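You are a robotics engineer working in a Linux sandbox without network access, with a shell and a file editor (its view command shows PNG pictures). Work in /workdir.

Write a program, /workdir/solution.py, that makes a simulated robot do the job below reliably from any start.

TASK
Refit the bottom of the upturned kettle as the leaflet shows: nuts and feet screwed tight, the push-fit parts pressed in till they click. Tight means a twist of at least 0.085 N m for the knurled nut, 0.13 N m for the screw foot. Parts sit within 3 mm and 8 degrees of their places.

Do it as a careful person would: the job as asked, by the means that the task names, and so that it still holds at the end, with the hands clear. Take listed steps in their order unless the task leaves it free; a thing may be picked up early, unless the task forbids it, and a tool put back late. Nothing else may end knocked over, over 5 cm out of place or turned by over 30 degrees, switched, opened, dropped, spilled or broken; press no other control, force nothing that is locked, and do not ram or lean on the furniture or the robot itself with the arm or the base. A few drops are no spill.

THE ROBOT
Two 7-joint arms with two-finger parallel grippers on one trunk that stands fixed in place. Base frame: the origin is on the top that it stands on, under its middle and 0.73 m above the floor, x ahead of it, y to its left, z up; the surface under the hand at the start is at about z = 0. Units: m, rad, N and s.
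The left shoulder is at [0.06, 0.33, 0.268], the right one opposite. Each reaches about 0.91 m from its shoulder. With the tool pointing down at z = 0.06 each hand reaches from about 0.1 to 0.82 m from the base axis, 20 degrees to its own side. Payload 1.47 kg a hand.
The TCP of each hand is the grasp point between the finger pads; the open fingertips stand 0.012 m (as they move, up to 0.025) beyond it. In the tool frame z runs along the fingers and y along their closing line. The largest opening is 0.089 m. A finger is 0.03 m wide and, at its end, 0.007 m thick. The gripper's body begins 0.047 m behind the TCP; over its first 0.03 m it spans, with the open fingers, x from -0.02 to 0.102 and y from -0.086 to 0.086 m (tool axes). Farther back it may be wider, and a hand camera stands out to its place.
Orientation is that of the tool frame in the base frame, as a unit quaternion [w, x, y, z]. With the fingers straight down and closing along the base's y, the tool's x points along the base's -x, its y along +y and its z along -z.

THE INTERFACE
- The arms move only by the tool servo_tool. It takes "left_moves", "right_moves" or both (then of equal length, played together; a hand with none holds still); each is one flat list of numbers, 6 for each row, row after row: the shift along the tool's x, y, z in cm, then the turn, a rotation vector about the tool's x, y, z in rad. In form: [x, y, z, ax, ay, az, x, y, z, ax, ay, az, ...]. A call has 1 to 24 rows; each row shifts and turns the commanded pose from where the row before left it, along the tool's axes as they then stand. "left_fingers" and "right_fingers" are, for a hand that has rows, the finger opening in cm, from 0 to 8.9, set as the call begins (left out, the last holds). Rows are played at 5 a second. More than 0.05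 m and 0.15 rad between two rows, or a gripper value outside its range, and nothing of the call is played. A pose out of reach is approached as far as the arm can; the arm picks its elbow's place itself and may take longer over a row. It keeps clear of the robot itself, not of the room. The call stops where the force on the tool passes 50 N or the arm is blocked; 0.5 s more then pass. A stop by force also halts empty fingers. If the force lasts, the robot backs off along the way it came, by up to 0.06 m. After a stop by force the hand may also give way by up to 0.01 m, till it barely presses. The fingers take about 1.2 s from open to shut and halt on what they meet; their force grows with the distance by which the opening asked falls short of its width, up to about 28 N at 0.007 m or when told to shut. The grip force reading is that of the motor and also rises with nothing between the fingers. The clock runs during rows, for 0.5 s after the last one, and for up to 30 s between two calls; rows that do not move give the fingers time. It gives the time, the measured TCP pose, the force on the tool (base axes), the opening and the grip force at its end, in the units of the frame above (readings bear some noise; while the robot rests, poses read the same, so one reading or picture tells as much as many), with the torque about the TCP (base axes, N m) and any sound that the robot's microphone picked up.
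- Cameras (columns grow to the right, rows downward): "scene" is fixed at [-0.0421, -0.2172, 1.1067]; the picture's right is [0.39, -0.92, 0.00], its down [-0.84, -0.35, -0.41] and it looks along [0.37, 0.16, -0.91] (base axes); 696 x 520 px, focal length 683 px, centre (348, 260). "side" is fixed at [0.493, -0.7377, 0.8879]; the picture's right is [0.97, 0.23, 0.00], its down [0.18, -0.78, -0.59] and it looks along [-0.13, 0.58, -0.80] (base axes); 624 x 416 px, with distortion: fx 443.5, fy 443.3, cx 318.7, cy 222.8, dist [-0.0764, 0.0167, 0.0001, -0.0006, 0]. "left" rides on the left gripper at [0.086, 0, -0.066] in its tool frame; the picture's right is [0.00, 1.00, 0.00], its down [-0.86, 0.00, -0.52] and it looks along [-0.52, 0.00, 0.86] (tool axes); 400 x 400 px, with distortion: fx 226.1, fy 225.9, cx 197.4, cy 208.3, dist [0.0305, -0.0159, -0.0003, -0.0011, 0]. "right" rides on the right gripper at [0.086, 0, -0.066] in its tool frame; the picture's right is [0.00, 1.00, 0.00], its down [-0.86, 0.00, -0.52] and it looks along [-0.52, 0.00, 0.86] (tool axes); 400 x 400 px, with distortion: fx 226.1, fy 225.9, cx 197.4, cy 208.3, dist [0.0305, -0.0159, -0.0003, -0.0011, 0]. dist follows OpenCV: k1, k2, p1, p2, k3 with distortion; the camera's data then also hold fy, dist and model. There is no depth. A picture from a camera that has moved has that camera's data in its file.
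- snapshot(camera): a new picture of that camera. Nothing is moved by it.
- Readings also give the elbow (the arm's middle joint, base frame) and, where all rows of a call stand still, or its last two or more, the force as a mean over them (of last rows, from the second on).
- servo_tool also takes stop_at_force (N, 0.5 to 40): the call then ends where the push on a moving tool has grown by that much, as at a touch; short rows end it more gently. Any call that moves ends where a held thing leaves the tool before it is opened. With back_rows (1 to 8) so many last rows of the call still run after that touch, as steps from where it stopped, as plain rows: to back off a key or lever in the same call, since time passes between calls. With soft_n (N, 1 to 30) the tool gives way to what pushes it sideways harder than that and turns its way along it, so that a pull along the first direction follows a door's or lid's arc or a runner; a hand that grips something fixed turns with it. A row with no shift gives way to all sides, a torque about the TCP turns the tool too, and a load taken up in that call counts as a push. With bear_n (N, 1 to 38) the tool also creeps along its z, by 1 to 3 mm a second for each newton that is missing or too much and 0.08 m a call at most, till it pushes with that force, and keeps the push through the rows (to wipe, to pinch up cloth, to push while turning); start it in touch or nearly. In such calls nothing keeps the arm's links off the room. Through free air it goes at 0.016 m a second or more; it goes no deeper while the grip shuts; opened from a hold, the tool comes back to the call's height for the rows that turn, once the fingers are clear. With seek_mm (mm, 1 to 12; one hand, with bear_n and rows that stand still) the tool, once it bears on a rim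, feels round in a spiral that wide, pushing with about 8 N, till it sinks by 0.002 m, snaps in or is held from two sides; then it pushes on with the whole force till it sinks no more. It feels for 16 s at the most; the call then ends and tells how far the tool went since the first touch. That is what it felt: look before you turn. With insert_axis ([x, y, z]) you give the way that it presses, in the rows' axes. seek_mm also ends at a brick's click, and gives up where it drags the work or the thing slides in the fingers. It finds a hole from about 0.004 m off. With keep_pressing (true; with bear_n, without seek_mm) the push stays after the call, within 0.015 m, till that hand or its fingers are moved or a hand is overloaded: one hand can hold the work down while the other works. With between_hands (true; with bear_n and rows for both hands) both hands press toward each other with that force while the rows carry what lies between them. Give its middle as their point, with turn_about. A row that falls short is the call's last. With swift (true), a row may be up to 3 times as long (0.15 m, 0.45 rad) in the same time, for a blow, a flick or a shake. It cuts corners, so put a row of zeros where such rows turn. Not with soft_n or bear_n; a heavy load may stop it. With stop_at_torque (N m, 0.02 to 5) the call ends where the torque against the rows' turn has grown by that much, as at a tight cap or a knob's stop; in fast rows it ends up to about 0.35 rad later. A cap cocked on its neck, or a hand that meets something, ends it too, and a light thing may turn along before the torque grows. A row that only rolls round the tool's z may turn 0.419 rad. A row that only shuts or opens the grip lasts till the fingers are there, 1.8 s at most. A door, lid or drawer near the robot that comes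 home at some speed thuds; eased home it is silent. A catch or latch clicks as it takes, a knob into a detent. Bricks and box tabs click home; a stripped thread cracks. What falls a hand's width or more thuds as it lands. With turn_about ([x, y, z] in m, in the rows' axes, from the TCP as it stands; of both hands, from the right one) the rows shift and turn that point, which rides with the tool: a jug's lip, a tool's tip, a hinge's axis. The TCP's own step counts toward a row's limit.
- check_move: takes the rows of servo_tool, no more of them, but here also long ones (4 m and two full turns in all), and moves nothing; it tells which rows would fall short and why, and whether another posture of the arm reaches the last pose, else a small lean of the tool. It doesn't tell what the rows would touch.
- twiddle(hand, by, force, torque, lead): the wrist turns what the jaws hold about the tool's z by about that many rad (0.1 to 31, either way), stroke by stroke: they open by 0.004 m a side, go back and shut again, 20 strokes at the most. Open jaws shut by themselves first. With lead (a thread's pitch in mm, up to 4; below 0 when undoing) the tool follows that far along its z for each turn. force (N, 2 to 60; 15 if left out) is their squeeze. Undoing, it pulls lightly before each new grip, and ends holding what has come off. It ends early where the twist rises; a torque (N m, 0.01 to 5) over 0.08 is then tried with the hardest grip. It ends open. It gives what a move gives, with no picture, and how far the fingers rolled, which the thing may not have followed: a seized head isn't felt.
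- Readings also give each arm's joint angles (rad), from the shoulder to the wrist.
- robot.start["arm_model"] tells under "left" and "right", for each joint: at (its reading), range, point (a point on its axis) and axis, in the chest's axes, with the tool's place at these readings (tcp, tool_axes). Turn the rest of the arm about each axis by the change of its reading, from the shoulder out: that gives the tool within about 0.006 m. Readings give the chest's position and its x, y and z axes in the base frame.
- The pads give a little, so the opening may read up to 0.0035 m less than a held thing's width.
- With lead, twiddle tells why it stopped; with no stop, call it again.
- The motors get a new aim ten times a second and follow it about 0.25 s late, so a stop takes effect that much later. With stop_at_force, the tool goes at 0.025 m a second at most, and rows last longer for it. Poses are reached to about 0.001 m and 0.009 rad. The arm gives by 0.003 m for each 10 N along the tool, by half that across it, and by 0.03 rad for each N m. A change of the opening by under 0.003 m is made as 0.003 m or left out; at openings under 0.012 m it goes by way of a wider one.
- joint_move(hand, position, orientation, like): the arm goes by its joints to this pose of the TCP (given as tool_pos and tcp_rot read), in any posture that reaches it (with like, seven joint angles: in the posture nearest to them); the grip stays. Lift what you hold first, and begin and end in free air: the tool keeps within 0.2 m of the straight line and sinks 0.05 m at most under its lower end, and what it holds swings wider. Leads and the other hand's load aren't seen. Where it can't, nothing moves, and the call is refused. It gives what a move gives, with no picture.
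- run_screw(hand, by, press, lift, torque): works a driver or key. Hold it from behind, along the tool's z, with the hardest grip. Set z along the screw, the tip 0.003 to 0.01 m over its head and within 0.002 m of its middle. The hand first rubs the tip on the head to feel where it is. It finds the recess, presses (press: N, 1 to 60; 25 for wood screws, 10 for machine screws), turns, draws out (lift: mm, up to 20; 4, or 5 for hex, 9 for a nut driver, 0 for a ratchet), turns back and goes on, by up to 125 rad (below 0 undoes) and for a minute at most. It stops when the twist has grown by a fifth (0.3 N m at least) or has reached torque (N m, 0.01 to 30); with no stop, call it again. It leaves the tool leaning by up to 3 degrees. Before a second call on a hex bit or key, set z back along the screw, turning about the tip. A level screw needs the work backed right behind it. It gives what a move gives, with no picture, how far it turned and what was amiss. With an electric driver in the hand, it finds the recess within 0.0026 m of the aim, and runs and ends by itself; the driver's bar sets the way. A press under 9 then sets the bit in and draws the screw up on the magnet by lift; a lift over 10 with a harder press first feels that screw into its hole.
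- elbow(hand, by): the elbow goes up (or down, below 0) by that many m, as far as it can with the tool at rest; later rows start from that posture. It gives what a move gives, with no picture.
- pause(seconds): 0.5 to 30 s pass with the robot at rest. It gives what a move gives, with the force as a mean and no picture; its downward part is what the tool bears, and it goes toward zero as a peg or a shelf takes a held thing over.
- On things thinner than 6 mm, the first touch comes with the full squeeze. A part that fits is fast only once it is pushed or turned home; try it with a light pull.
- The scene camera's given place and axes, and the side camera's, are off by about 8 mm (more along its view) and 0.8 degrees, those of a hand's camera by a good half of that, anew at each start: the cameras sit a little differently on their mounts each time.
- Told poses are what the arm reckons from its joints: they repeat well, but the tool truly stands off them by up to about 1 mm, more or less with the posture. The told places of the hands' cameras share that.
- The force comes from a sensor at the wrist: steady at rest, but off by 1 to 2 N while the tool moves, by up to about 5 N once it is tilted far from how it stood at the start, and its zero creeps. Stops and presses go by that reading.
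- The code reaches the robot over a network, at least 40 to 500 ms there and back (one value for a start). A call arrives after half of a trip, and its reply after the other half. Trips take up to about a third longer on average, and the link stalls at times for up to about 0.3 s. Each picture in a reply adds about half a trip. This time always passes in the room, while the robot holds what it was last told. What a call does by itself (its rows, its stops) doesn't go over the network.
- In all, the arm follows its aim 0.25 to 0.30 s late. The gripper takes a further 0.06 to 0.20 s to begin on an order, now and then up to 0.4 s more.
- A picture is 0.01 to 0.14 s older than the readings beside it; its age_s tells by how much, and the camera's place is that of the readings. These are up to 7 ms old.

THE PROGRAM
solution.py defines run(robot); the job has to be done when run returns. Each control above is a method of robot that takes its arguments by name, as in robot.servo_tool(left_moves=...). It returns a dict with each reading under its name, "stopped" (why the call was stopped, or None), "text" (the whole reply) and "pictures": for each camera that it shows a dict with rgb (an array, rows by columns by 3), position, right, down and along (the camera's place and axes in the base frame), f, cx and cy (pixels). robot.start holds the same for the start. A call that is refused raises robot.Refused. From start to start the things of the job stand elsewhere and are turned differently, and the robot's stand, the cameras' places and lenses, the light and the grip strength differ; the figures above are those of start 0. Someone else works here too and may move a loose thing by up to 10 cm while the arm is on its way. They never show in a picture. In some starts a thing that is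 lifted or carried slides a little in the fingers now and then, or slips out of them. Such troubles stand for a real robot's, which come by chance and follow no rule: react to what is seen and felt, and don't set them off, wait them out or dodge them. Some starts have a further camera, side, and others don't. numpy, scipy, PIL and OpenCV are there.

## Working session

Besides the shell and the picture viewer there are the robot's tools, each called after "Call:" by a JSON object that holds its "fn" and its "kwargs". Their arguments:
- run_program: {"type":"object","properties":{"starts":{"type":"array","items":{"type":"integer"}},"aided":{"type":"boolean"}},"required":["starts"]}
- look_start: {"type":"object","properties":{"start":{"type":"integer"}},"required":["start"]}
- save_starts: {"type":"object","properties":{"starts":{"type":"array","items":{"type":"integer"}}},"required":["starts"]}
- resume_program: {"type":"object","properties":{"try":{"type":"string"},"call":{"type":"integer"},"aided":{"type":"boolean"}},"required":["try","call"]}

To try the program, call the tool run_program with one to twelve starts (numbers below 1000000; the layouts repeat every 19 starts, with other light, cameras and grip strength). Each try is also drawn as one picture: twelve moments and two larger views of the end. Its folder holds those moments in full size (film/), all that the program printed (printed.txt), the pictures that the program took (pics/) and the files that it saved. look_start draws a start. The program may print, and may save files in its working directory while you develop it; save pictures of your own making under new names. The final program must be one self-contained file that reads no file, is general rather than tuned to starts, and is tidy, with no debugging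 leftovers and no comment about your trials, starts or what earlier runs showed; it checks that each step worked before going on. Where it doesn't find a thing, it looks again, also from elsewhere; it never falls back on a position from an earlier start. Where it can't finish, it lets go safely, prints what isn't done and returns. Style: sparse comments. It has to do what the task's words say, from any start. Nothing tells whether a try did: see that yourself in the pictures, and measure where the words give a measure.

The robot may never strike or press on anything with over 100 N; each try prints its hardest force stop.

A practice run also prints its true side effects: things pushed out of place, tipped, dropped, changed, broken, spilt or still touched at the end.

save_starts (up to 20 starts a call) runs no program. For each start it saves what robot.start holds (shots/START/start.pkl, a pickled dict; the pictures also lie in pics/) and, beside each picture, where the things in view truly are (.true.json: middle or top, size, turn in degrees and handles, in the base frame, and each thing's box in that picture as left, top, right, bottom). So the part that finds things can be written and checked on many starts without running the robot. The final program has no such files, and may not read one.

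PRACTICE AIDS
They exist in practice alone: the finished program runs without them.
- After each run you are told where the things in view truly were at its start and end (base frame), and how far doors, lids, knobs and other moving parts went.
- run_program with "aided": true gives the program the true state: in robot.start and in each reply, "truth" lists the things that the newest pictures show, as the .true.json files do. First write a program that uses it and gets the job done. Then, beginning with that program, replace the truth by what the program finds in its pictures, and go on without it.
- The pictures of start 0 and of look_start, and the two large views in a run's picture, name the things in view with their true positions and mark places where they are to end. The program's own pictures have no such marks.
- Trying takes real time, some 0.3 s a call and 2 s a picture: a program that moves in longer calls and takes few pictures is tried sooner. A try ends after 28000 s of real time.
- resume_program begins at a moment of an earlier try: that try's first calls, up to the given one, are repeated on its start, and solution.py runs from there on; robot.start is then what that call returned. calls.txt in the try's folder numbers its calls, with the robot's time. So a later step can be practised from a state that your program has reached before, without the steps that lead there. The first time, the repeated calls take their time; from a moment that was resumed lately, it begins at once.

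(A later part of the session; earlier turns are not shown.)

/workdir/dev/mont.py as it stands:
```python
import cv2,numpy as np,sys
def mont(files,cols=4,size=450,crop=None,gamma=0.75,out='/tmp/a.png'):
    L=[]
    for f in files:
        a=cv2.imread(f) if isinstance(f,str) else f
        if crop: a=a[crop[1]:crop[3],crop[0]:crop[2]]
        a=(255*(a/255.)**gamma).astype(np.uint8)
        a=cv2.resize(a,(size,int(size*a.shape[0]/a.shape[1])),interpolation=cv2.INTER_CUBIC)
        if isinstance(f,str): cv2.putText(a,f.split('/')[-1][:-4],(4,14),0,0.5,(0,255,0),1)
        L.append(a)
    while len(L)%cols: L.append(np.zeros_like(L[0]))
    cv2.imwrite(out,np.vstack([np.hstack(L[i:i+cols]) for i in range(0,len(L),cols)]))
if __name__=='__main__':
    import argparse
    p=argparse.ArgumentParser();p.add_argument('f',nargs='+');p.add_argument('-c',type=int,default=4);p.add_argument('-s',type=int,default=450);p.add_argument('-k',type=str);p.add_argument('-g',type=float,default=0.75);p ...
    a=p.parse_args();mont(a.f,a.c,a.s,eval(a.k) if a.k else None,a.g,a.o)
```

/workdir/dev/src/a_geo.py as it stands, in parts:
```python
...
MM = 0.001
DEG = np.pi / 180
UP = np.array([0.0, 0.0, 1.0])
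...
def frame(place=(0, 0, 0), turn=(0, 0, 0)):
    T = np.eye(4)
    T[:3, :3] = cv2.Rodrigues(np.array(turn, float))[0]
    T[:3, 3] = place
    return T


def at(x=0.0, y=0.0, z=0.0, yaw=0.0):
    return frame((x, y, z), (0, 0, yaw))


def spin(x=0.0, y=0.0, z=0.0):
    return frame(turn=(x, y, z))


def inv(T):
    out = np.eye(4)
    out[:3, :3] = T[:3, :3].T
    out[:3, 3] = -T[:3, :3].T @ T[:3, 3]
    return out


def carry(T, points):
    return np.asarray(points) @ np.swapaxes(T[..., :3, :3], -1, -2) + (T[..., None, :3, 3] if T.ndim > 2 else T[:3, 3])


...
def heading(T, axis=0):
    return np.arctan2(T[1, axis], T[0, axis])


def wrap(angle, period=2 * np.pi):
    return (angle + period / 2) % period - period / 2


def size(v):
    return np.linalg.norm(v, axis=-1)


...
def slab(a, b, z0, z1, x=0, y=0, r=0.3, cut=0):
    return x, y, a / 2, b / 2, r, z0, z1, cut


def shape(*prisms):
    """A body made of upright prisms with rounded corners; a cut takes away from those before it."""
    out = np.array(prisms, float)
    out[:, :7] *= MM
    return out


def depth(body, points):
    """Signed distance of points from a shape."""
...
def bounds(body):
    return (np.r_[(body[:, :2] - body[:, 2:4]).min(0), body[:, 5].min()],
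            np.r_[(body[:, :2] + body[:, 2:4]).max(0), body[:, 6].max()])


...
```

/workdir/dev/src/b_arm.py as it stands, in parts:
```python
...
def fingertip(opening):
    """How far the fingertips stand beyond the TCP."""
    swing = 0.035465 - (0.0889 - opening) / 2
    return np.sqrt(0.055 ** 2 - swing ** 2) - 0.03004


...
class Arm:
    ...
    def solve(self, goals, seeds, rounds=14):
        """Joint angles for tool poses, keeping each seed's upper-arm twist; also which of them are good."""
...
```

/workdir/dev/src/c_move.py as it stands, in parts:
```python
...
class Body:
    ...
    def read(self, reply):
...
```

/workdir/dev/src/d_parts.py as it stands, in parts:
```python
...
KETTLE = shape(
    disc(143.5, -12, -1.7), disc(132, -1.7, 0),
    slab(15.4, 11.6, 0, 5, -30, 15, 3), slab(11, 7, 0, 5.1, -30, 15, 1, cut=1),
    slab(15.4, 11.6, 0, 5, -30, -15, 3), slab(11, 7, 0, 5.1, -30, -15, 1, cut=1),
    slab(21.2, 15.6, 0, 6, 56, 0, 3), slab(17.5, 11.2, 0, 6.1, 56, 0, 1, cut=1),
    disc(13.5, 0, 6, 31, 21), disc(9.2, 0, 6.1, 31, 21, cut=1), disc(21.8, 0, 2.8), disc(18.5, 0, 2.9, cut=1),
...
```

Call:
{"fn": "run_program", "kwargs": {"starts": [0], "aided": true}}

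```text
start 0: the program ran to its end; ended at 160 s after 140 calls; force stops 0; side effects: none; picture: runs/008_start0/film.png
truly, at the start (base frame, m): thermal cut-out middle [0.341, 0.034, 0.007], turned 96.0 degrees; kettle control middle [0.505, 0.136, 0.015], turned -36.0 degrees; ceramic spacer middle [0.23, 0.23, 0.007], turned 144.0 degrees; ceramic spacer middle [0.296, -0.007, 0.007], turned 106.0 degrees; steam pipe middle [0.4, 0.036, 0.013], turned -5.0 degrees; coupler seal middle [0.18, -0.408, 0.006], turned -16.0 degrees; bottom cover middle [0.434, -0.388, 0.022], turned 106.0 degrees; knurled nut middle [0.601, -0.087, 0.006], turned -82.0 degrees; knurled nut middle [0.229, 0.173, 0.006], turned 2.0 degrees; red link middle [0.459, 0.261, 0.006], turned 6.0 degrees; blue link middle [0.329, 0.298, 0.006], turned 57.0 degrees; pilot light middle [0.111, -0.103, 0.006], turned 177.0 degrees; switch arm middle [0.394, 0.155, 0.005], turned -126.0 degrees; switch paddle middle [0.14, 0.134, 0.006], turned 155.0 degrees; screw foot middle [0.442, 0.061, 0.007], turned 136.0 degrees; screw foot middle [0.546, -0.153, 0.007], turned -35.0 degrees
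truly, at the end (base frame, m): thermal cut-out middle [0.405, -0.121, 0.161], turned 83.0 degrees; kettle control middle [0.505, 0.136, 0.015], turned -36.0 degrees; ceramic spacer middle [0.439, -0.121, 0.161], turned 129.0 degrees; ceramic spacer middle [0.369, -0.122, 0.161], turned 113.0 degrees; steam pipe middle [0.384, -0.152, 0.172], turned -20.0 degrees; coupler seal middle [0.18, -0.408, 0.006], turned -16.0 degrees; bottom cover middle [0.434, -0.388, 0.022], turned 106.0 degrees; knurled nut middle [0.601, -0.087, 0.006], turned -82.0 degrees; knurled nut middle [0.229, 0.173, 0.006], turned 2.0 degrees; red link middle [0.459, 0.261, 0.006], turned 6.0 degrees; blue link middle [0.329, 0.298, 0.006], turned 57.0 degrees; pilot light middle [0.111, -0.103, 0.006], turned 177.0 degrees; switch arm middle [0.394, 0.155, 0.005], turned -126.0 degrees; switch paddle middle [0.14, 0.134, 0.006], turned 155.0 degrees; screw foot middle [0.442, 0.061, 0.007], turned 136.0 degrees; screw foot middle [0.546, -0.153, 0.007], turned -35.0 degrees
t_elbow: [0.1539, 0.1989, 0.519]
right_tool_pos: [0.2862, -0.3303, 0.5852]
right_tcp_rot: [0.015, 0.731, 0.682, 0.016]
right_ft_force: [0.2, -0.2, -0.3]
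right_torque: [0.03, 0.03, 0.01]
right_gripper_width: 0.0263
right_gripper_force: 0.1
right_joint angles: [0.023, -0.45, -0.012, 1.349, -0.005, 2.199, -1.492]
right_elbow: [-0.02, -0.332, 0.5552]
left joints allow a turn about the tool's z of: [1.571, -4.887]
chest position: [0.0001, 0.0001, 0.2681]
chest axes: [[1.0, 0.0, 0.0], [0.0, 1.0, 0.0], [0.0, 0.0, 1.0]]
stopped in row 6 (left hand): the force on the tool changed by as much as was asked; the commanded pose now lies on the row's line, as far along as the tool got
bear8 d=[ 0.3 -0.5  4.3] 149.8 l [ 384.  -150.6  195.8] w 11.8 g 27.9 F [-1.5  1.8  7.8] M [0.09 0.05 0.  ] | None | {"left joints allow a turn about the tool's z of": [1.571, -5.236]}
bear16 d=[ 0.7 -2.1  4.4] 151.4 l [ 384.4 -152.2  195.9] w 11.8 g 28.3 F [-3.   3.3 16.7] M [0.09 0.12 0.01] | None | {"left joints allow a turn about the tool's z of": [1.571, -5.236]}
bear25 d=[ 0.8 -4.5  4.4] 153.1 l [ 384.5 -154.6  195.9] w 11.8 g 28.3 F [-4.6  4.2 24.4] M [-0.01  0.18  0.03] | None | {"left joints allow a turn about the tool's z of": [1.571, -5.236]}
bear35 d=[ 1.9 -5.7  2.6] 154.7 l [ 385.6 -155.8  194.1] w 11.8 g 27.9 F [-4.8  4.5 32.9] M [-0.02  0.05  0.03] | None | {"left joints allow a turn about the tool's z of": [1.571, -5.236]}
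time_s: 154.7
left_tool_pos: [0.3856, -0.1558, 0.1941]
left_tcp_rot: [0.006, -0.26, 0.965, -0.015]
left_ft_force: [-4.8, 4.5, 32.9]
left_mean force: [-4.93, 4.58, 31.4]
left_torque: [-0.02, 0.05, 0.03]
left_gripper_width: 0.0118
left_gripper_force: 27.9
left_joint angles: [0.93, 0.389, 0.061, 1.639, -0.028, 1.084, -1.616]
left_elbow: [0.1528, 0.2, 0.5191]
right_tool_pos: [0.2859, -0.3301, 0.5855]
right_tcp_rot: [0.015, 0.731, 0.682, 0.016]
right_ft_force: [0.3, -0.1, -0.5]
right_mean force: [0.24, -0.15, -0.32]
right_torque: [0.02, 0.04, 0.0]
right_gripper_width: 0.0263
right_gripper_force: 0.1
right_joint angles: [0.023, -0.45, -0.012, 1.349, -0.005, 2.199, -1.492]
right_elbow: [-0.02, -0.332, 0.5552]
left joints allow a turn about the tool's z of: [1.571, -5.236]
chest position: [-0.0, 0.0001, 0.2681]
chest axes: [[1.0, 0.0, 0.0004], [0.0, 1.0, -0.0002], [-0.0004, 0.0002, 1.0]]
TRUE {'name': 'steam pipe', 'centre': [0.384, -0.152, 0.172], 'size': [0.012, 0.012, 0.026], 'yaw': -20.0, 'tilt': 7, 'foot_top_z': [0.158, 0.186]} seat [ 0.3838 -0.1514  0.1547]
```

```bash
cd /workdir/runs/008_start0; grep -vE "^(left_|right_|chest|time_s|left joints|right joints)" printed.txt | sed 's/| {.*//' | cut -c1-250; python3 ../../dev/mont.py p{1,2,3,4}_{lift,high,hover,done}.png -c 4 -s 450 -k "(80,110,320,350)"
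```

```text
===== ('ceramic spacer', 1)
choose left 0.14 gap 13.6
at 10.5 l [296.1  -7.2  32.4] w 24.4 g 0.2 F [-0.2  0.2 -0.1] M [-0.02 -0.03 -0.01] | None 
 err [ 0.1  -0.2   0.02]
grip 11.9 l [296.1  -7.3  32.4] w 11.5 g 27.8 F [0.  0.  0.2] M [ 0.   -0.01  0.  ] | None 
lift 14.4 l [295.9  -6.2  77.4] w 11.5 g 27.5 F [ 0.  -0.3  0. ] M [ 0.03 -0.02  0.  ] | None 
choose left 2.16 gap 0.9
hover 23.4 l [ 369.6 -120.7  216.3] w 11.5 g 28.2 F [-0.5  0.   0.2] M [ 0.   -0.08  0.  ] | None 
down d=[-0.3 -0.1 12.4] 26.6 l [ 369.7 -120.7  199.5] w 11.5 g 27.6 F [-0.4 -0.1  0. ] M [ 0.02 -0.03  0.01] | stopped in row 7 (left hand): the force on the tool changed by as much as was asked; the commanded pose now lies on the row's line, as far 
stopped in row 7 (left hand): the force on the tool changed by as much as was asked; the commanded pose now lies on the row's line, as far along as the tool got
bear8 d=[-0.1 -0.3  0.3] 28.3 l [ 369.9 -120.9  187.4] w 11.5 g 27.7 F [-1.9  2.7  7.1] M [ 0.12  0.14 -0.02] | None 
bear16 d=[ 0.3 -0.8  0.1] 29.9 l [ 370.3 -121.4  187.2] w 11.5 g 27.8 F [-4.4  6.3 16.1] M [ 0.22  0.29 -0.02] | None 
bear25 d=[ 0.5 -1.2  0.1] 31.5 l [ 370.5 -121.8  187.2] w 11.5 g 27.8 F [-5.5  8.1 24.8] M [ 0.33  0.46 -0.05] | None 
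bear35 d=[ 0.7 -1.9 -0.1] 33.1 l [ 370.7 -122.5  187. ] w 11.5 g 27.6 F [-8.4 12.  35.6] M [ 0.51  0.61 -0.05] | None 
TRUE {'name': 'ceramic spacer', 'centre': [0.37, -0.122, 0.161], 'size': [0.012, 0.012, 0.014], 'yaw': 112.0, 'tilt': 0, 'foot_top_z': [0.154, 0.168]} seat [ 0.3698 -0.1204  0.1547]
===== ('ceramic spacer', 0)
choose right 0.26 gap 8.3
at 50.4 r [229.8 229.9  32.3] w 23.7 g 0.1 F [ 0.  -0.1 -0.2] M [0.01 0.   0.  ] | None 
 err [-0.2  -0.1  -0.08]
grip 51.8 r [229.1 229.6  32.5] w 11.8 g 27.8 F [ 0.1 -0.1 -0.1] M [0.01 0.01 0.  ] | None 
lift 54.3 r [229.8 230.5  77.2] w 11.8 g 27.5 F [-0.1 -0.1 -0.5] M [ 0.01 -0.02  0.  ] | None 
choose right 2.11 gap 1.0
hover 64.2 r [ 440.6 -119.5  216.8] w 11.8 g 28.2 F [ 0.1 -0.2 -0.2] M [0.03 0.01 0.  ] | None 
down d=[ 1.1 -0.2 23.8] 66.8 r [ 442.  -120.2  211. ] w 11.8 g 28.2 F [-0.1 -0.1  0.2] M [0.   0.01 0.01] | stopped in row 4 (right hand): the force on the tool changed by as much as was asked; the commanded pose now lies on the row's line, as far al
stopped in row 4 (right hand): the force on the tool changed by as much as was asked; the commanded pose now lies on the row's line, as far along as the tool got
seek d=[-1.3 -0.8 -0.2] 71.5 r [ 439.6 -120.8  187. ] w 11.8 g 28.1 F [-1.3 -0.9  0.9] M [0.01 0.05 0.  ] | stopped in row 1 (right hand): it sank and bears again, or is held from two sides; the commanded pose is now the measured one 
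the right tool went since the first touch: [-0.0023, -0.0005, -0.024]
stopped in row 1 (right hand): it sank and bears again, or is held from two sides; the commanded pose is now the measured one
bear8 d=[ 1.   0.  -0.2] 73.1 r [ 441.9 -120.   187. ] w 11.8 g 28.4 F [-2.1 -1.5  7.5] M [-0.02 -0.07  0.01] | None 
bear16 d=[ 2.7  0.2 -0.3] 74.8 r [ 443.6 -119.8  186.9] w 11.8 g 28.0 F [-2.1 -2.  16.1] M [-0.02 -0.11 -0.01] | None 
bear25 d=[ 4.3  1.2 -0.3] 76.4 r [ 445.2 -118.8  186.9] w 11.8 g 27.6 F [-3.4 -3.8 25.9] M [-0.12  0.02 -0.04] | None 
bear35 d=[ 6.6  0.8 -0.5] 78.0 r [ 447.5 -119.2  186.7] w 11.8 g 28.0 F [-4.5 -5.6 34.8] M [-0.2  -0.04 -0.21] | None 
TRUE {'name': 'ceramic spacer', 'centre': [0.438, -0.119, 0.161], 'size': [0.012, 0.012, 0.014], 'yaw': 129.0, 'tilt': 0, 'foot_top_z': [0.154, 0.168]} seat [ 0.4398 -0.1204  0.1547]
===== ('thermal cut-out', 0)
choose right 0.16 gap 30.4
at 91.2 r [341.5  33.5  29.8] w 30.0 g 0.0 F [ 0.  -0.1 -0.1] M [ 0.02 -0.01  0.  ] | None 
 err [ 0.2   0.   -0.16]
grip 92.7 r [341.3  33.4  29.7] w 17.8 g 28.0 F [ 0.   0.  -0.2] M [-0.01 -0.01  0.  ] | None 
lift 95.2 r [341.2  33.2  75.8] w 17.8 g 28.2 F [-0.2  0.1 -0.3] M [-0.02 -0.02  0.  ] | None 
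choose right 1.39 gap 2.8
hover 105.2 r [ 405.  -120.8  195.1] w 17.8 g 28.0 F [ 0.1 -0.1 -0.3] M [0.02 0.01 0.  ] | None 
down d=[-0.5  0.2  1.2] 108.1 r [ 404.3 -120.3  185.6] w 17.8 g 27.9 F [-0.1 -0.1 -0.2] M [ 0.01 -0.02  0.  ] | stopped in row 4 (right hand): the force on the tool changed by as much as was asked; the commanded pose now lies on the row's line, as fa
stopped in row 4 (right hand): the force on the tool changed by as much as was asked; the commanded pose now lies on the row's line, as far along as the tool got
bear8 d=[-0.   0.7 -0.3] 109.7 r [ 404.8 -119.8  184.1] w 17.8 g 28.1 F [-3.8 -2.5  8.3] M [-0.06  0.07  0.  ] | None 
bear16 d=[ 0.3  1.  -0.4] 111.3 r [ 405.1 -119.5  184. ] w 17.8 g 28.1 F [-5.2 -3.8 15.7] M [-0.14  0.09  0.02] | None 
bear25 d=[ 1.   1.5 -0.5] 112.9 r [ 405.8 -119.   183.9] w 17.8 g 27.8 F [-7.9 -3.8 24.3] M [-0.21  0.21 -0.07] | None 
bear35 d=[ 1.1  1.6 -0.5] 114.5 r [ 405.9 -118.9  183.9] w 17.8 g 27.6 F [-12.5  -6.6  34.6] M [-0.33  0.35 -0.07] | None 
TRUE {'name': 'thermal cut-out', 'centre': [0.406, -0.119, 0.161], 'size': [0.018, 0.018, 0.013], 'yaw': 82.0, 'tilt': 0, 'foot_top_z': [0.154, 0.167]} seat [ 0.4048 -0.1204  0.1547]
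===== ('steam pipe', 0)
choose left 0.47 gap 18.5
at 129.7 l [400.3  35.3  36.9] w 23.7 g 0.2 F [-0.3  0.3 -0.1] M [-0.03 -0.07 -0.01] | None 
 err [ 0.   -0.4   0.02]
grip 130.9 l [400.2  35.4  36.8] w 11.8 g 27.6 F [-0.3  0.2  0. ] M [-0.02 -0.05 -0.01] | None 
lift 133.4 l [400.7  36.4  81.6] w 11.8 g 28.0 F [-0.5  0.1 -0.5] M [-0.01 -0.07 -0.02] | None 
choose left 0.39 gap 5.3
hover 145.1 l [ 382.8 -150.   212.2] w 11.8 g 28.4 F [-0.3  0.   0. ] M [ 0.01 -0.05 -0.01] | None 
down d=[-0.1 -0.2  5.9] 148.2 l [ 383.6 -150.3  197.4] w 11.8 g 27.7 F [-0.5  0.  -2.4] M [ 0.05 -0.03 -0.01] | stopped in row 6 (left hand): the force on the tool changed by as much as was asked; the commanded pose now lies on the row's line, as far
stopped in row 6 (left hand): the force on the tool changed by as much as was asked; the commanded pose now lies on the row's line, as far along as the tool got
bear8 d=[ 0.3 -0.5  4.3] 149.8 l [ 384.  -150.6  195.8] w 11.8 g 27.9 F [-1.5  1.8  7.8] M [0.09 0.05 0.  ] | None 
bear16 d=[ 0.7 -2.1  4.4] 151.4 l [ 384.4 -152.2  195.9] w 11.8 g 28.3 F [-3.   3.3 16.7] M [0.09 0.12 0.01] | None 
bear25 d=[ 0.8 -4.5  4.4] 153.1 l [ 384.5 -154.6  195.9] w 11.8 g 28.3 F [-4.6  4.2 24.4] M [-0.01  0.18  0.03] | None 
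bear35 d=[ 1.9 -5.7  2.6] 154.7 l [ 385.6 -155.8  194.1] w 11.8 g 27.9 F [-4.8  4.5 32.9] M [-0.02  0.05  0.03] | None 
TRUE {'name': 'steam pipe', 'centre': [0.384, -0.152, 0.172], 'size': [0.012, 0.012, 0.026], 'yaw': -20.0, 'tilt': 7, 'foot_top_z': [0.158, 0.186]} seat [ 0.3838 -0.1514  0.1547]
```

View /tmp/a.png

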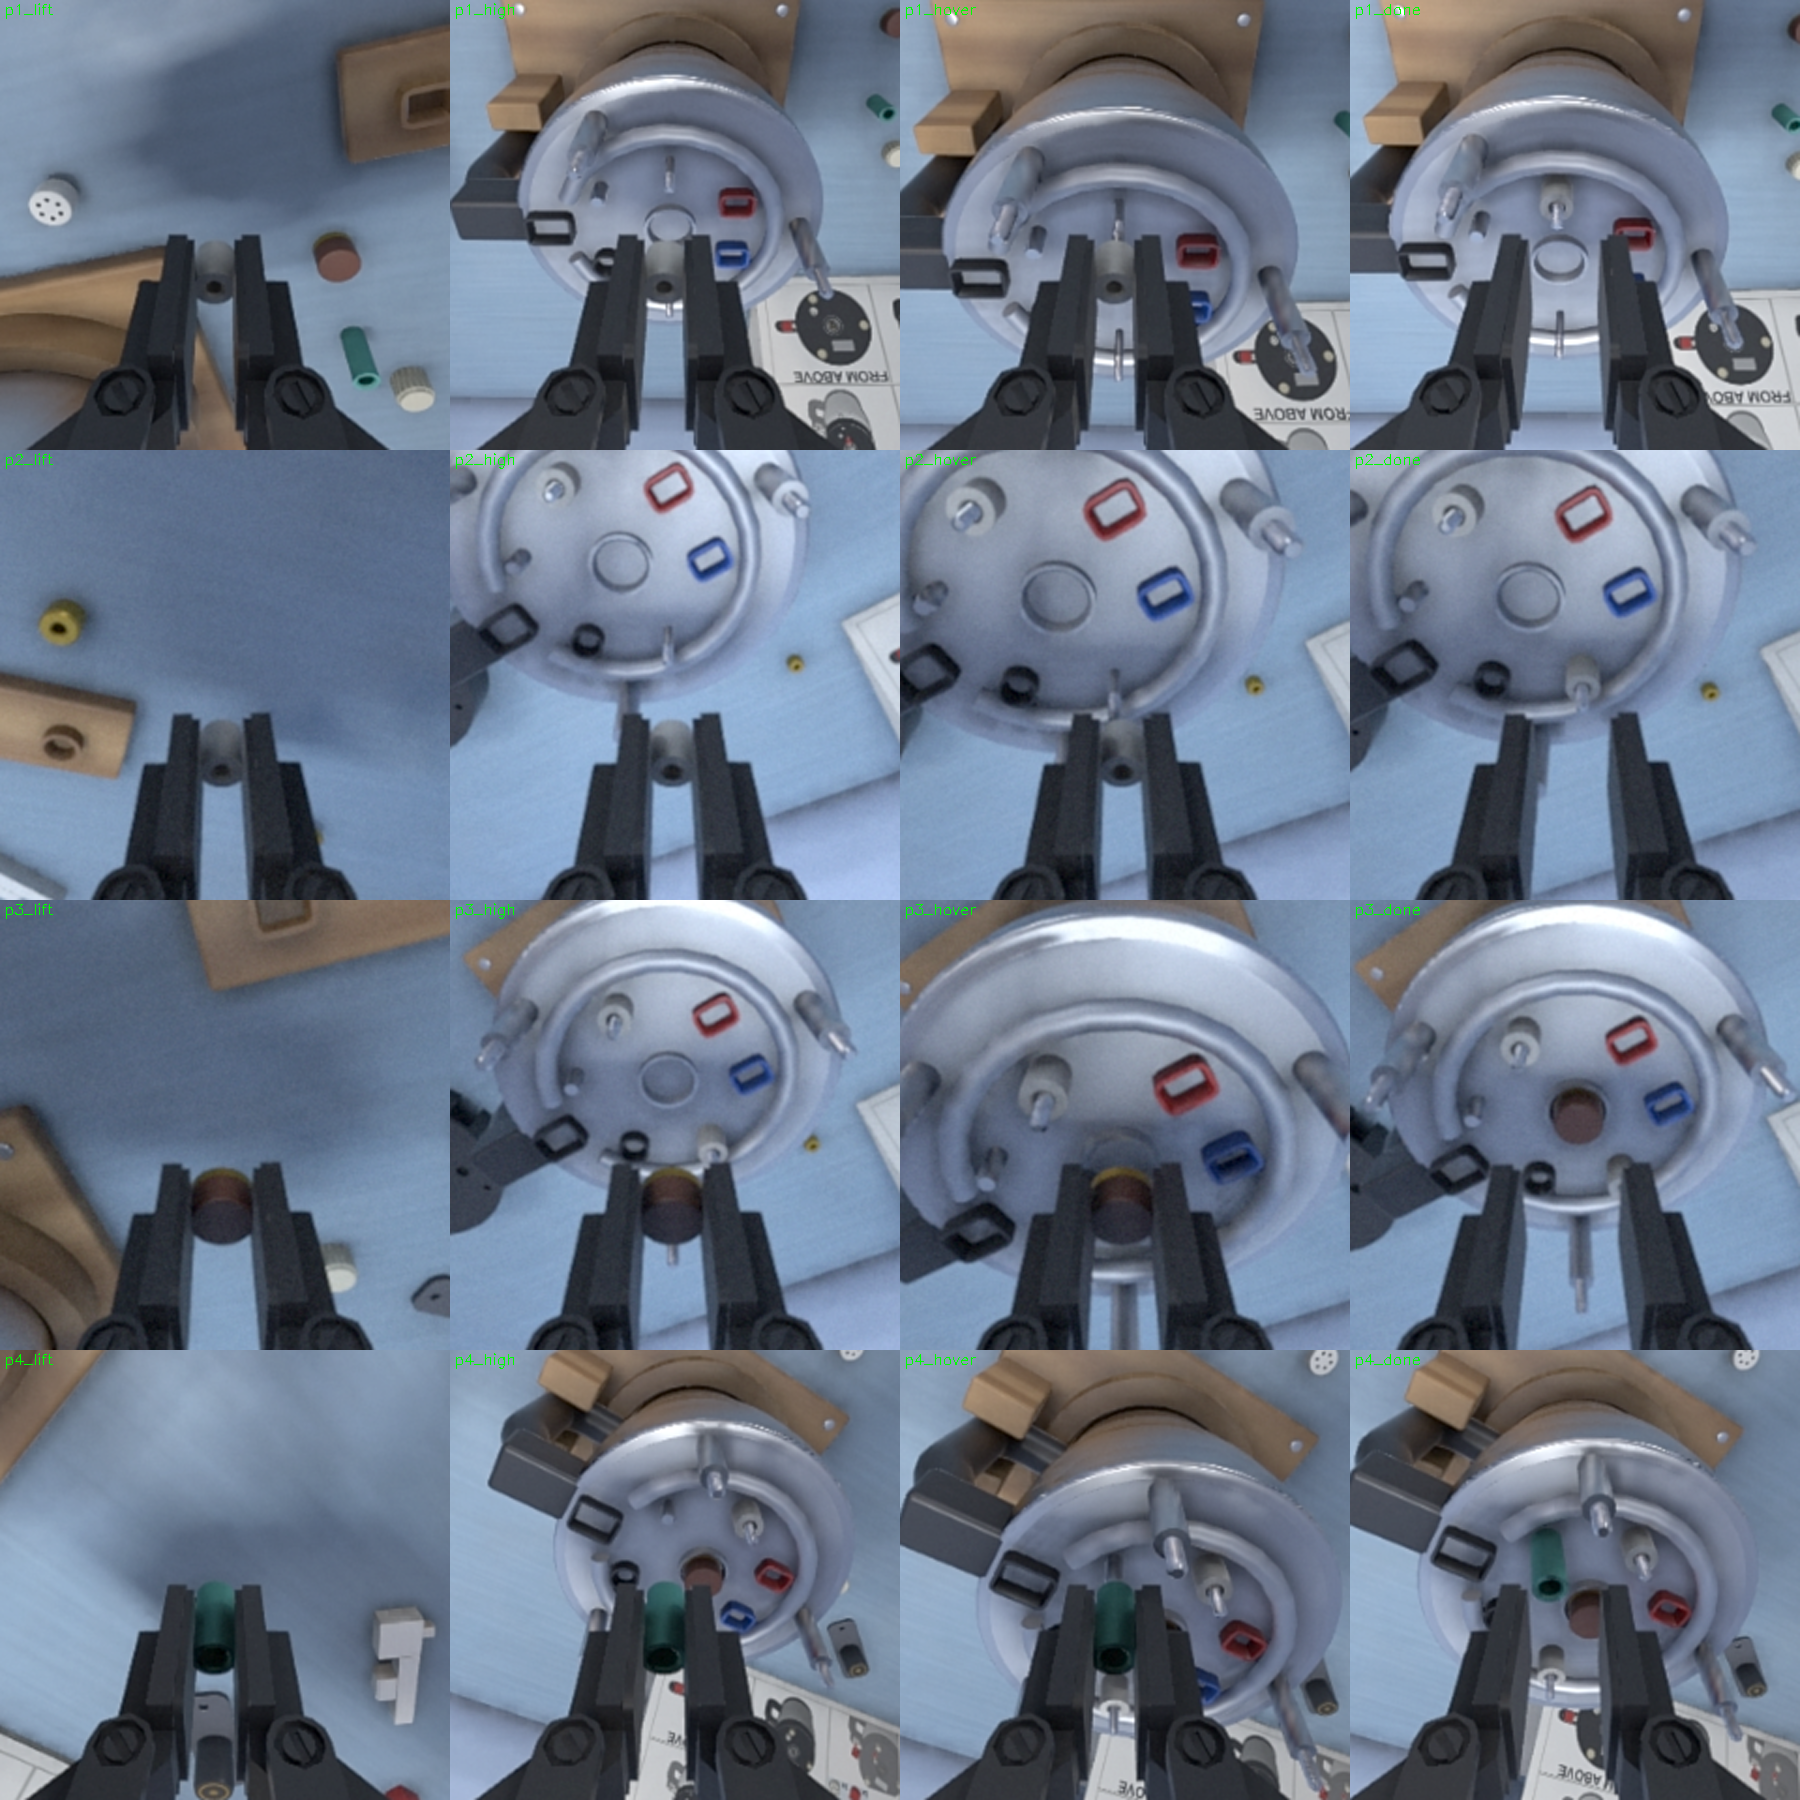

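```bash
cd /workdir/runs/008_start0; tail -22 calls.txt | cut -c1-200; ls pics | wc -l; ls film
```

```text
119 134.5 s pause
120 134.6 s snapshot
121 136.4 s joint_move
122 138.6 s joint_move
123 139.7 s pause
124 139.8 s snapshot
125 142.0 s servo_tool
126 143.1 s servo_tool
127 144.1 s servo_tool
128 145.1 s servo_tool
129 146.2 s pause
130 146.4 s snapshot
131 148.2 s servo_tool
132 149.8 s servo_tool
133 151.4 s servo_tool
134 153.1 s servo_tool
135 154.7 s servo_tool
136 156.8 s servo_tool
137 158.0 s servo_tool
138 159.1 s pause
139 159.2 s snapshot
140 159.4 s snapshot
72
00_0s.png
01_13s.png
02_30s.png
03_44s.png
04_58s.png
05_78s.png
06_89s.png
07_101s.png
08_119s.png
09_126s.png
10_150s.png
11_160s.png
```

```bash
cd /workdir/dev; cat > src/e_see.py <<'E'


# ---------------------------------------------------------------- matching shapes to pictures

def hand_solids(arm):
    gap, tip = arm.opening / 2 / MM, fingertip(arm.opening) / MM
    prisms = []
    for s in (-1, 1):
        prisms += [slab(31, 7.5, tip - 14, tip, 0, s * (gap + 3.8)), slab(32, 15, tip - 42, tip - 11, 0, s * (gap + 7.6)),
                   slab(36, 34, -50, tip - 32, 0, s * (gap + 19)), slab(40, 50, -75, -25, 0, s * (gap + 25))]
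    return [(arm.pose, shape(*prisms))]


class View:
    """A picture with its camera; lens corrects the told place of the camera."""

    def __init__(self, picture, lens=np.eye(4), screens=()):
        self.told = at(*picture["position"])
        self.told[:3, :3] = Rotation.from_matrix(np.array([picture["right"], picture["down"], picture["along"]]).T).as_matrix()
        self.pose = self.told @ lens
        self.focus = np.array([picture["f"], picture.get("fy", picture["f"])])
        self.centre = np.array([picture["cx"], picture["cy"]])
        self.dist = np.array(picture.get("dist", np.zeros(5)), float)
        self.screens = list(screens)
        self.rgb = picture["rgb"].astype(np.float32)
        self.limits = np.array(self.rgb.shape[1::-1])
        self.soft = cv2.GaussianBlur(np.sqrt(self.rgb + 12) * 20, (0, 0), 0.7)
        self.slopes = np.dstack([cv2.Sobel(self.soft, cv2.CV_32F, 1 - k, k, scale=1 / 8) for k in (0, 1)])

    def pixels(self, local):
        z = np.maximum(local[..., 2], 1e-3)
        x, y = local[..., 0] / z, local[..., 1] / z
        k1, k2, p1, p2, k3 = self.dist
        r = np.minimum(x * x + y * y, 2.0)
        g = 1 + r * (k1 + r * (k2 + r * k3))
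        return np.stack([x * g + 2 * p1 * x * y + p2 * (r + 2 * x * x), y * g + p1 * (r + 2 * y * y) + 2 * p2 * x * y], -1) * self.focus + self.centre

    def project(self, points):
        return self.pixels(carry(inv(self.pose), points))

    def holds(self, pixels, border=4):
        return ((pixels > border) & (pixels < self.limits - 1 - border)).all(-1)

    def rays(self, pixels):
        K = np.array([[self.focus[0], 0, self.centre[0]], [0, self.focus[1], self.centre[1]], [0, 0, 1]])
        flat = cv2.undistortPoints(np.array(pixels, float).reshape(-1, 1, 2), K, self.dist)[:, 0]
        rays = np.c_[flat, np.ones(len(flat))] @ self.pose[:3, :3].T
        return rays / size(rays)[:, None]

    def on_level(self, pixels, z):
        rays = self.rays(pixels)
        return self.pose[:3, 3] + rays * (z - self.pose[2, 3]) / np.minimum(rays[:, 2:], -0.05)

    def sees(self, points, solids=()):
        eye = self.pose[:3, 3]
        seen = self.holds(self.project(points))
        for pose, body in [*self.screens, *solids]:
            back = inv(pose)
            seen[seen] = ~blocked(body, carry(back, points[seen]), carry(back, eye))
        return seen


def blocked(body, points, eye):
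    """Whether a shape stands between points and the eye."""
    way = eye - points
    way /= size(way)[:, None]
    low, high = bounds(body)
    with np.errstate(divide="ignore", invalid="ignore"):
        a, b = (low - points) / way, (high - points) / way
    t, end = np.maximum(np.minimum(a, b).max(1), 0.7 * MM), np.maximum(a, b).min(1)
    hit = np.zeros(len(points), bool)
    for _ in range(40):
        live = np.flatnonzero((t < end) & ~hit)
        if not len(live):
            break
        d = depth(body, points[live] + way[live] * t[live, None])
        hit[live] = d < -0.05 * MM
        t[live] += np.maximum(d, 0.7 * MM)
    return hit


def sample(image, pixels, how=cv2.INTER_LINEAR):
    flat = pixels.reshape(-1, 2).astype(np.float32)
    count = len(flat)
    grid = np.resize(flat, (count // 1000 + 1, min(count + 1, 1000), 2)) if count else np.zeros((1, 1, 2), np.float32)
    out = cv2.remap(image, grid, None, how, borderMode=cv2.BORDER_REPLICATE)
    return out.reshape((-1,) + image.shape[2:])[:count].reshape(pixels.shape[:-1] + image.shape[2:])


def outline(prism, spacing):
    x, y, hx, hy, r = prism[:5]
    points, normals = [], []
    for i, corner in enumerate(np.array([(1, 1), (-1, 1), (-1, -1), (1, -1)]) * (hx - r, hy - r)):
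        count = max(int(round(r * np.pi / 2 / spacing)), 3 if hx == hy == r else 0)
        angle = (i + (np.arange(count) + 0.5) / max(count, 1)) * np.pi / 2
        out = np.c_[np.cos(angle), np.sin(angle)]
        side = np.round([np.cos((i + 1) * np.pi / 2), np.sin((i + 1) * np.pi / 2)])
        run = corner * (2 * np.abs(side) - 2)
        count = int(np.ceil(size(run) / spacing))
        points += [corner + out * r, corner + side * r + run * ((np.arange(count) + 0.5) / max(count, 1))[:, None]]
        normals += [out, np.tile(side, (count, 1))]
    return np.vstack(points) + (x, y), np.vstack(normals)


def edges(body, eye, spacing):
    """Points and directions of the rims and flanks of a shape that show from the eye."""
    points, along = [], []
    for prism in body:
        x, y, hx, hy, r, z0, z1, cut = prism
        step = spacing * (1 + min(hx, hy) / 0.04)
        rim, out = outline(prism, step)
        for z in {z0, z1, *([h for h in body[body[:, 7] == 0, 5:7].ravel() if z0 < h < z1] if cut else [])}:
            points.append(np.c_[rim, np.full(len(rim), z)])
            along.append(np.c_[-out[:, 1], out[:, 0], np.zeros(len(rim))])
        corners = np.array([(x + a * (hx - r), y + b * (hy - r)) for a in (-1, 1) for b in (-1, 1)]) - eye[:2]
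        if cut or size(corners).min() <= r:
            continue
        middle = np.arctan2(y - eye[1], x - eye[0])
        angle, half = wrap(np.arctan2(corners[:, 1], corners[:, 0]) - middle), np.arcsin(r / size(corners))
        heights = np.arange(z0 + step / 2, z1, step)
        for s in (-1, 1):
            j = np.argmax(s * angle + half)
            a = middle + angle[j] + s * half[j]
            flank = eye[:2] + size(corners[j]) * np.cos(half[j]) * np.array([np.cos(a), np.sin(a)])
            points.append(np.c_[np.tile(flank, (len(heights), 1)), heights])
            along.append(np.tile(UP, (len(heights), 1)))
    points, along = np.vstack(points), np.vstack(along)
    keep = np.abs(depth(body, points)) < 0.06 * MM
    keep[keep] = ~blocked(body, points[keep], eye)
    return points[keep], along[keep]


def shown_edges(view, body, pose, others=()):
    eye = carry(inv(pose), view.pose[:3, 3])
    points, along = edges(body, eye, 2.2 * size(eye) / view.focus[0])
    seen = view.sees(carry(pose, points), others)
    return points[seen], along[seen]


def across(view, pose, points, along):
    """Pixels of edge points and the directions across the edges there."""
    pixels = view.project(carry(pose, points))
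    run = view.project(carry(pose, points + along * 1e-4)) - pixels
    return pixels, run[..., ::-1] * (1, -1) / (size(run)[..., None] + 1e-9)


def edge_scores(view, poses, points, along):
    """How well the edges of a shape show in the picture, from 0 to 1, for each pose."""
    if not len(points):
        return np.zeros(len(poses))
    pixels, normals = across(view, poses, points, along)
    slopes = np.stack([sample(view.slopes[..., k:k + 3], pixels) for k in (0, 3)], -1)
    strong = size((slopes * normals[..., None, :]).sum(-1))
    wrong = size((slopes * normals[..., None, ::-1] * (1, -1)).sum(-1))
    net = np.maximum(strong - wrong, 0) * view.holds(pixels)
    return (net / (net + 8)).mean(-1)


def nearest_edges(view, pixels, normals, reach):
    steps = np.arange(-reach - 1, reach + 1.01, 0.5)
    line = pixels[:, None] + normals[:, None] * steps[:, None]
    side = normals[:, None, ::-1] * (1, -1)
    profile = sum(sample(view.soft, line + k * side, cv2.INTER_CUBIC) for k in (-1, 0, 1)) / 3
    slope, steps = size(profile[:, 2:] - profile[:, :-2]), steps[1:-1]
    peaks = slope[:, 1:-1] * ((slope[:, 1:-1] >= slope[:, 2:]) & (slope[:, 1:-1] >= slope[:, :-2]))
    i, j = np.arange(len(pixels)), (peaks * np.exp(-1.4 * (steps[1:-1] / reach) ** 2)).argmax(1) + 1
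    a, b, c = slope[i, j - 1], slope[i, j], slope[i, j + 1]
    offset = steps[j] + 0.25 * np.clip((a - c) / np.minimum(a - 2 * b + c, -1e-6), -1, 1)
    return offset, np.clip((peaks[i, j - 1] - 2.5) / 18, 0, 1)


def nudged(pose, step):
    """Shifts a pose and turns it about its own origin, both along the base's axes."""
    out = spin(*step[3:]) @ pose
    out[:3, 3] = pose[:3, 3] + step[:3]
    return out


FLAT = np.array([(1, 0, 0, 0, 0, 0), (0, 1, 0, 0, 0, 0), (0, 0, 0, 0, 0, 1)], float)


def refine(views, body, pose, freedom=FLAT, others=(), reaches=(3, 2, 1.5, 1.5), lens=None):
    """Fits a pose to the edges in pictures. Returns it, the share of edges that agree, and the lens if one is fitted too."""
    scale = np.where(size(freedom[:, :3]) > 0.5, 1e-4, 1e-4 / size(np.subtract(*bounds(body))) * 2)
    agree = 0.0
    for count, reach in enumerate(reaches):
        if count % 2 == 0:
            shown = [shown_edges(view, body, pose, others) for view in views]
        rows, errors, weights = [], [], []
        for view, (points, along) in zip(views, shown):
            pixels, normals = across(view, pose, points, along)
            offset, weight = nearest_edges(view, pixels, normals, reach)
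            tried = [inv(view.pose) @ nudged(pose, step) for step in freedom * scale[:, None]]
            if lens is not None:
                tried += [inv(view.pose @ frame(step[:3], step[3:])) @ pose for step in LENS_STEPS]
            rows.append(((view.pixels(carry(np.array(tried), points)) - pixels) * normals).sum(-1).T)
            errors.append(offset)
            weights.append(weight)
        J, error, weight = np.vstack(rows), np.concatenate(errors), np.concatenate(weights)
        if len(error) < 8:
            return pose, 0.0, lens
        step = np.zeros(J.shape[1])
        for width in (reach / 2, reach / 3, 0.5, 0.4):
            left = error - J @ step
            w = weight / (1 + (left / width) ** 2)
            step = np.linalg.solve(J.T @ (J * w[:, None]) + 2e-3 * np.eye(len(step)), J.T @ (w * error))
        agree = np.mean((np.abs(error - J @ step) < 0.8) * np.minimum(3 * weight, 1))
        pose = nudged(pose, (step[:len(scale)] * scale) @ freedom)
        if lens is not None:
            change = step[len(scale):] @ LENS_STEPS
            lens = lens @ frame(change[:3], change[3:])
            for view in views:
                view.pose = view.told @ lens
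    return pose, agree, lens


LENS_STEPS = np.diag([1e-4] * 3 + [5e-4] * 3)


def search(views, body, pose, steps, others=()):
    """The best of the poses that lie these steps away."""
    poses = np.tile(pose, (len(steps), 1, 1))
    poses[:, :3, :3] = Rotation.from_rotvec(steps[:, 3:]).as_matrix() @ pose[:3, :3]
    poses[:, :3, 3] += steps[:, :3]
    scores = sum(edge_scores(view, poses, *shown_edges(view, body, pose, others)) for view in views)
    return poses[scores.argmax()]


def grid(freedom, *spans):
    """All steps of (extent, spacing) along each freedom."""
    ranges = [np.arange(-round(extent / step), round(extent / step) + 1) * step for extent, step in spans]
    return np.array(list(itertools.product(*ranges))) @ freedom[:len(spans)]
E
cat > lab.py <<'E'
import os;os.environ.setdefault('OMP_NUM_THREADS','1');os.environ.setdefault('OPENBLAS_NUM_THREADS','1')
import glob,pickle,time,sys,json
for _f in sorted(glob.glob('/workdir/dev/src/*.py')): exec(compile(open(_f).read(),_f,'exec'))
sys.path.insert(0,'/workdir/dev')
from mont import mont
def load(f): return pickle.load(open(f,'rb'))
CAL0=dict(zip(('left','right'),load('/workdir/dev/cal0.pkl')))
class Snap: pass
def state(p):
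    st=p['state'];h=min(('left','right'),key=lambda h:size(np.array(st[h+'_tool_pos'])-p['position']));a=Snap();w,x,y,z=st[h+'_tcp_rot']
    a.name=h;a.pose=at(*st[h+'_tool_pos']);a.pose[:3,:3]=Rotation.from_quat([x,y,z,w]).as_matrix();a.opening=min(st[h+'_gripper_width'],.0889);return a
def view0(f,cal=CAL0):
    p=load(f);a=state(p);v=View(p,cal[a.name],hand_solids(a));v.arm=a;return v
def draw(v,items,zoom=3,crop=None,centre=None):
    im=cv2.resize(np.uint8(v.rgb[:,:,::-1]),None,fx=zoom,fy=zoom,interpolation=cv2.INTER_CUBIC);allp=[]
    for k,(pose,body) in enumerate(items):
        uv=v.project(carry(pose,shown_edges(v,body,pose,[o for j,o in enumerate(items) if j!=k])[0]));allp.append(uv)
        for u in uv: cv2.circle(im,tuple(int(a*16) for a in (u+.5)*zoom-.5),13,[(0,255,0),(0,255,255),(255,0,255)][k%3],-1,cv2.LINE_AA,4)
    if crop:
        if centre is None: centre=(allp[0].min(0)+allp[0].max(0))/2 if len(allp[0]) else (200,200)
        c=np.clip(centre,crop/2,400-crop/2).astype(int)-crop//2; im=im[c[1]*zoom:(c[1]+crop)*zoom,c[0]*zoom:(c[0]+crop)*zoom]
    return im
KET=at(0.40485,-0.12038,0.1547,-np.pi/2)
def show(T): return f'{(T[:3,3]*1000).round(2)} yaw {heading(T)/DEG:.2f}'
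E
cat > t11.py <<'E'
from lab import *
ims=[]
for i in(1,2,3,4):
  for n in('high','hover','done'):
    v=view0(f'../runs/008_start0/p{i}_{n}.pkl');t=time.time()
    P=search([v],KETTLE,KET,grid(FLAT,(.004,.001),(.004,.001),(.03,.015)));t1=time.time()
    P,a,_=refine([v],KETTLE,P);print(i,n,v.arm.name,show(P),round(a,2),round(t1-t,2),round(time.time()-t1,2))
    if n=='hover': ims.append(draw(v,[(P,KETTLE)],crop=300))
mont(ims,2,900)
E
python3 t11.py
```

```text
1 high left [ 405.   -120.21  154.7 ] yaw -90.00 0.63 0.16 0.06
1 hover left [ 405.02 -119.99  154.7 ] yaw -90.09 0.57 0.11 0.06
1 done left [ 405.08 -121.94  154.7 ] yaw -89.90 0.63 0.12 0.05
2 high right [ 405.07 -122.08  154.7 ] yaw -89.80 0.66 0.17 0.05
2 hover right [ 405.08 -122.11  154.7 ] yaw -89.88 0.62 0.18 0.06
2 done right [ 403.11 -120.58  154.7 ] yaw -89.02 0.65 0.17 0.07
3 high right [ 403.38 -120.71  154.7 ] yaw -89.09 0.58 0.16 0.06
3 hover right [ 403.21 -120.83  154.7 ] yaw -89.05 0.55 0.17 0.06
3 done right [ 405.18 -119.41  154.7 ] yaw -89.52 0.55 0.17 0.06
4 high left [ 404.9  -119.29  154.7 ] yaw -89.46 0.57 0.13 0.06
4 hover left [ 404.71 -118.97  154.7 ] yaw -89.59 0.56 0.11 0.06
4 done left [ 404.09 -121.71  154.7 ] yaw -89.23 0.53 0.11 0.06
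```

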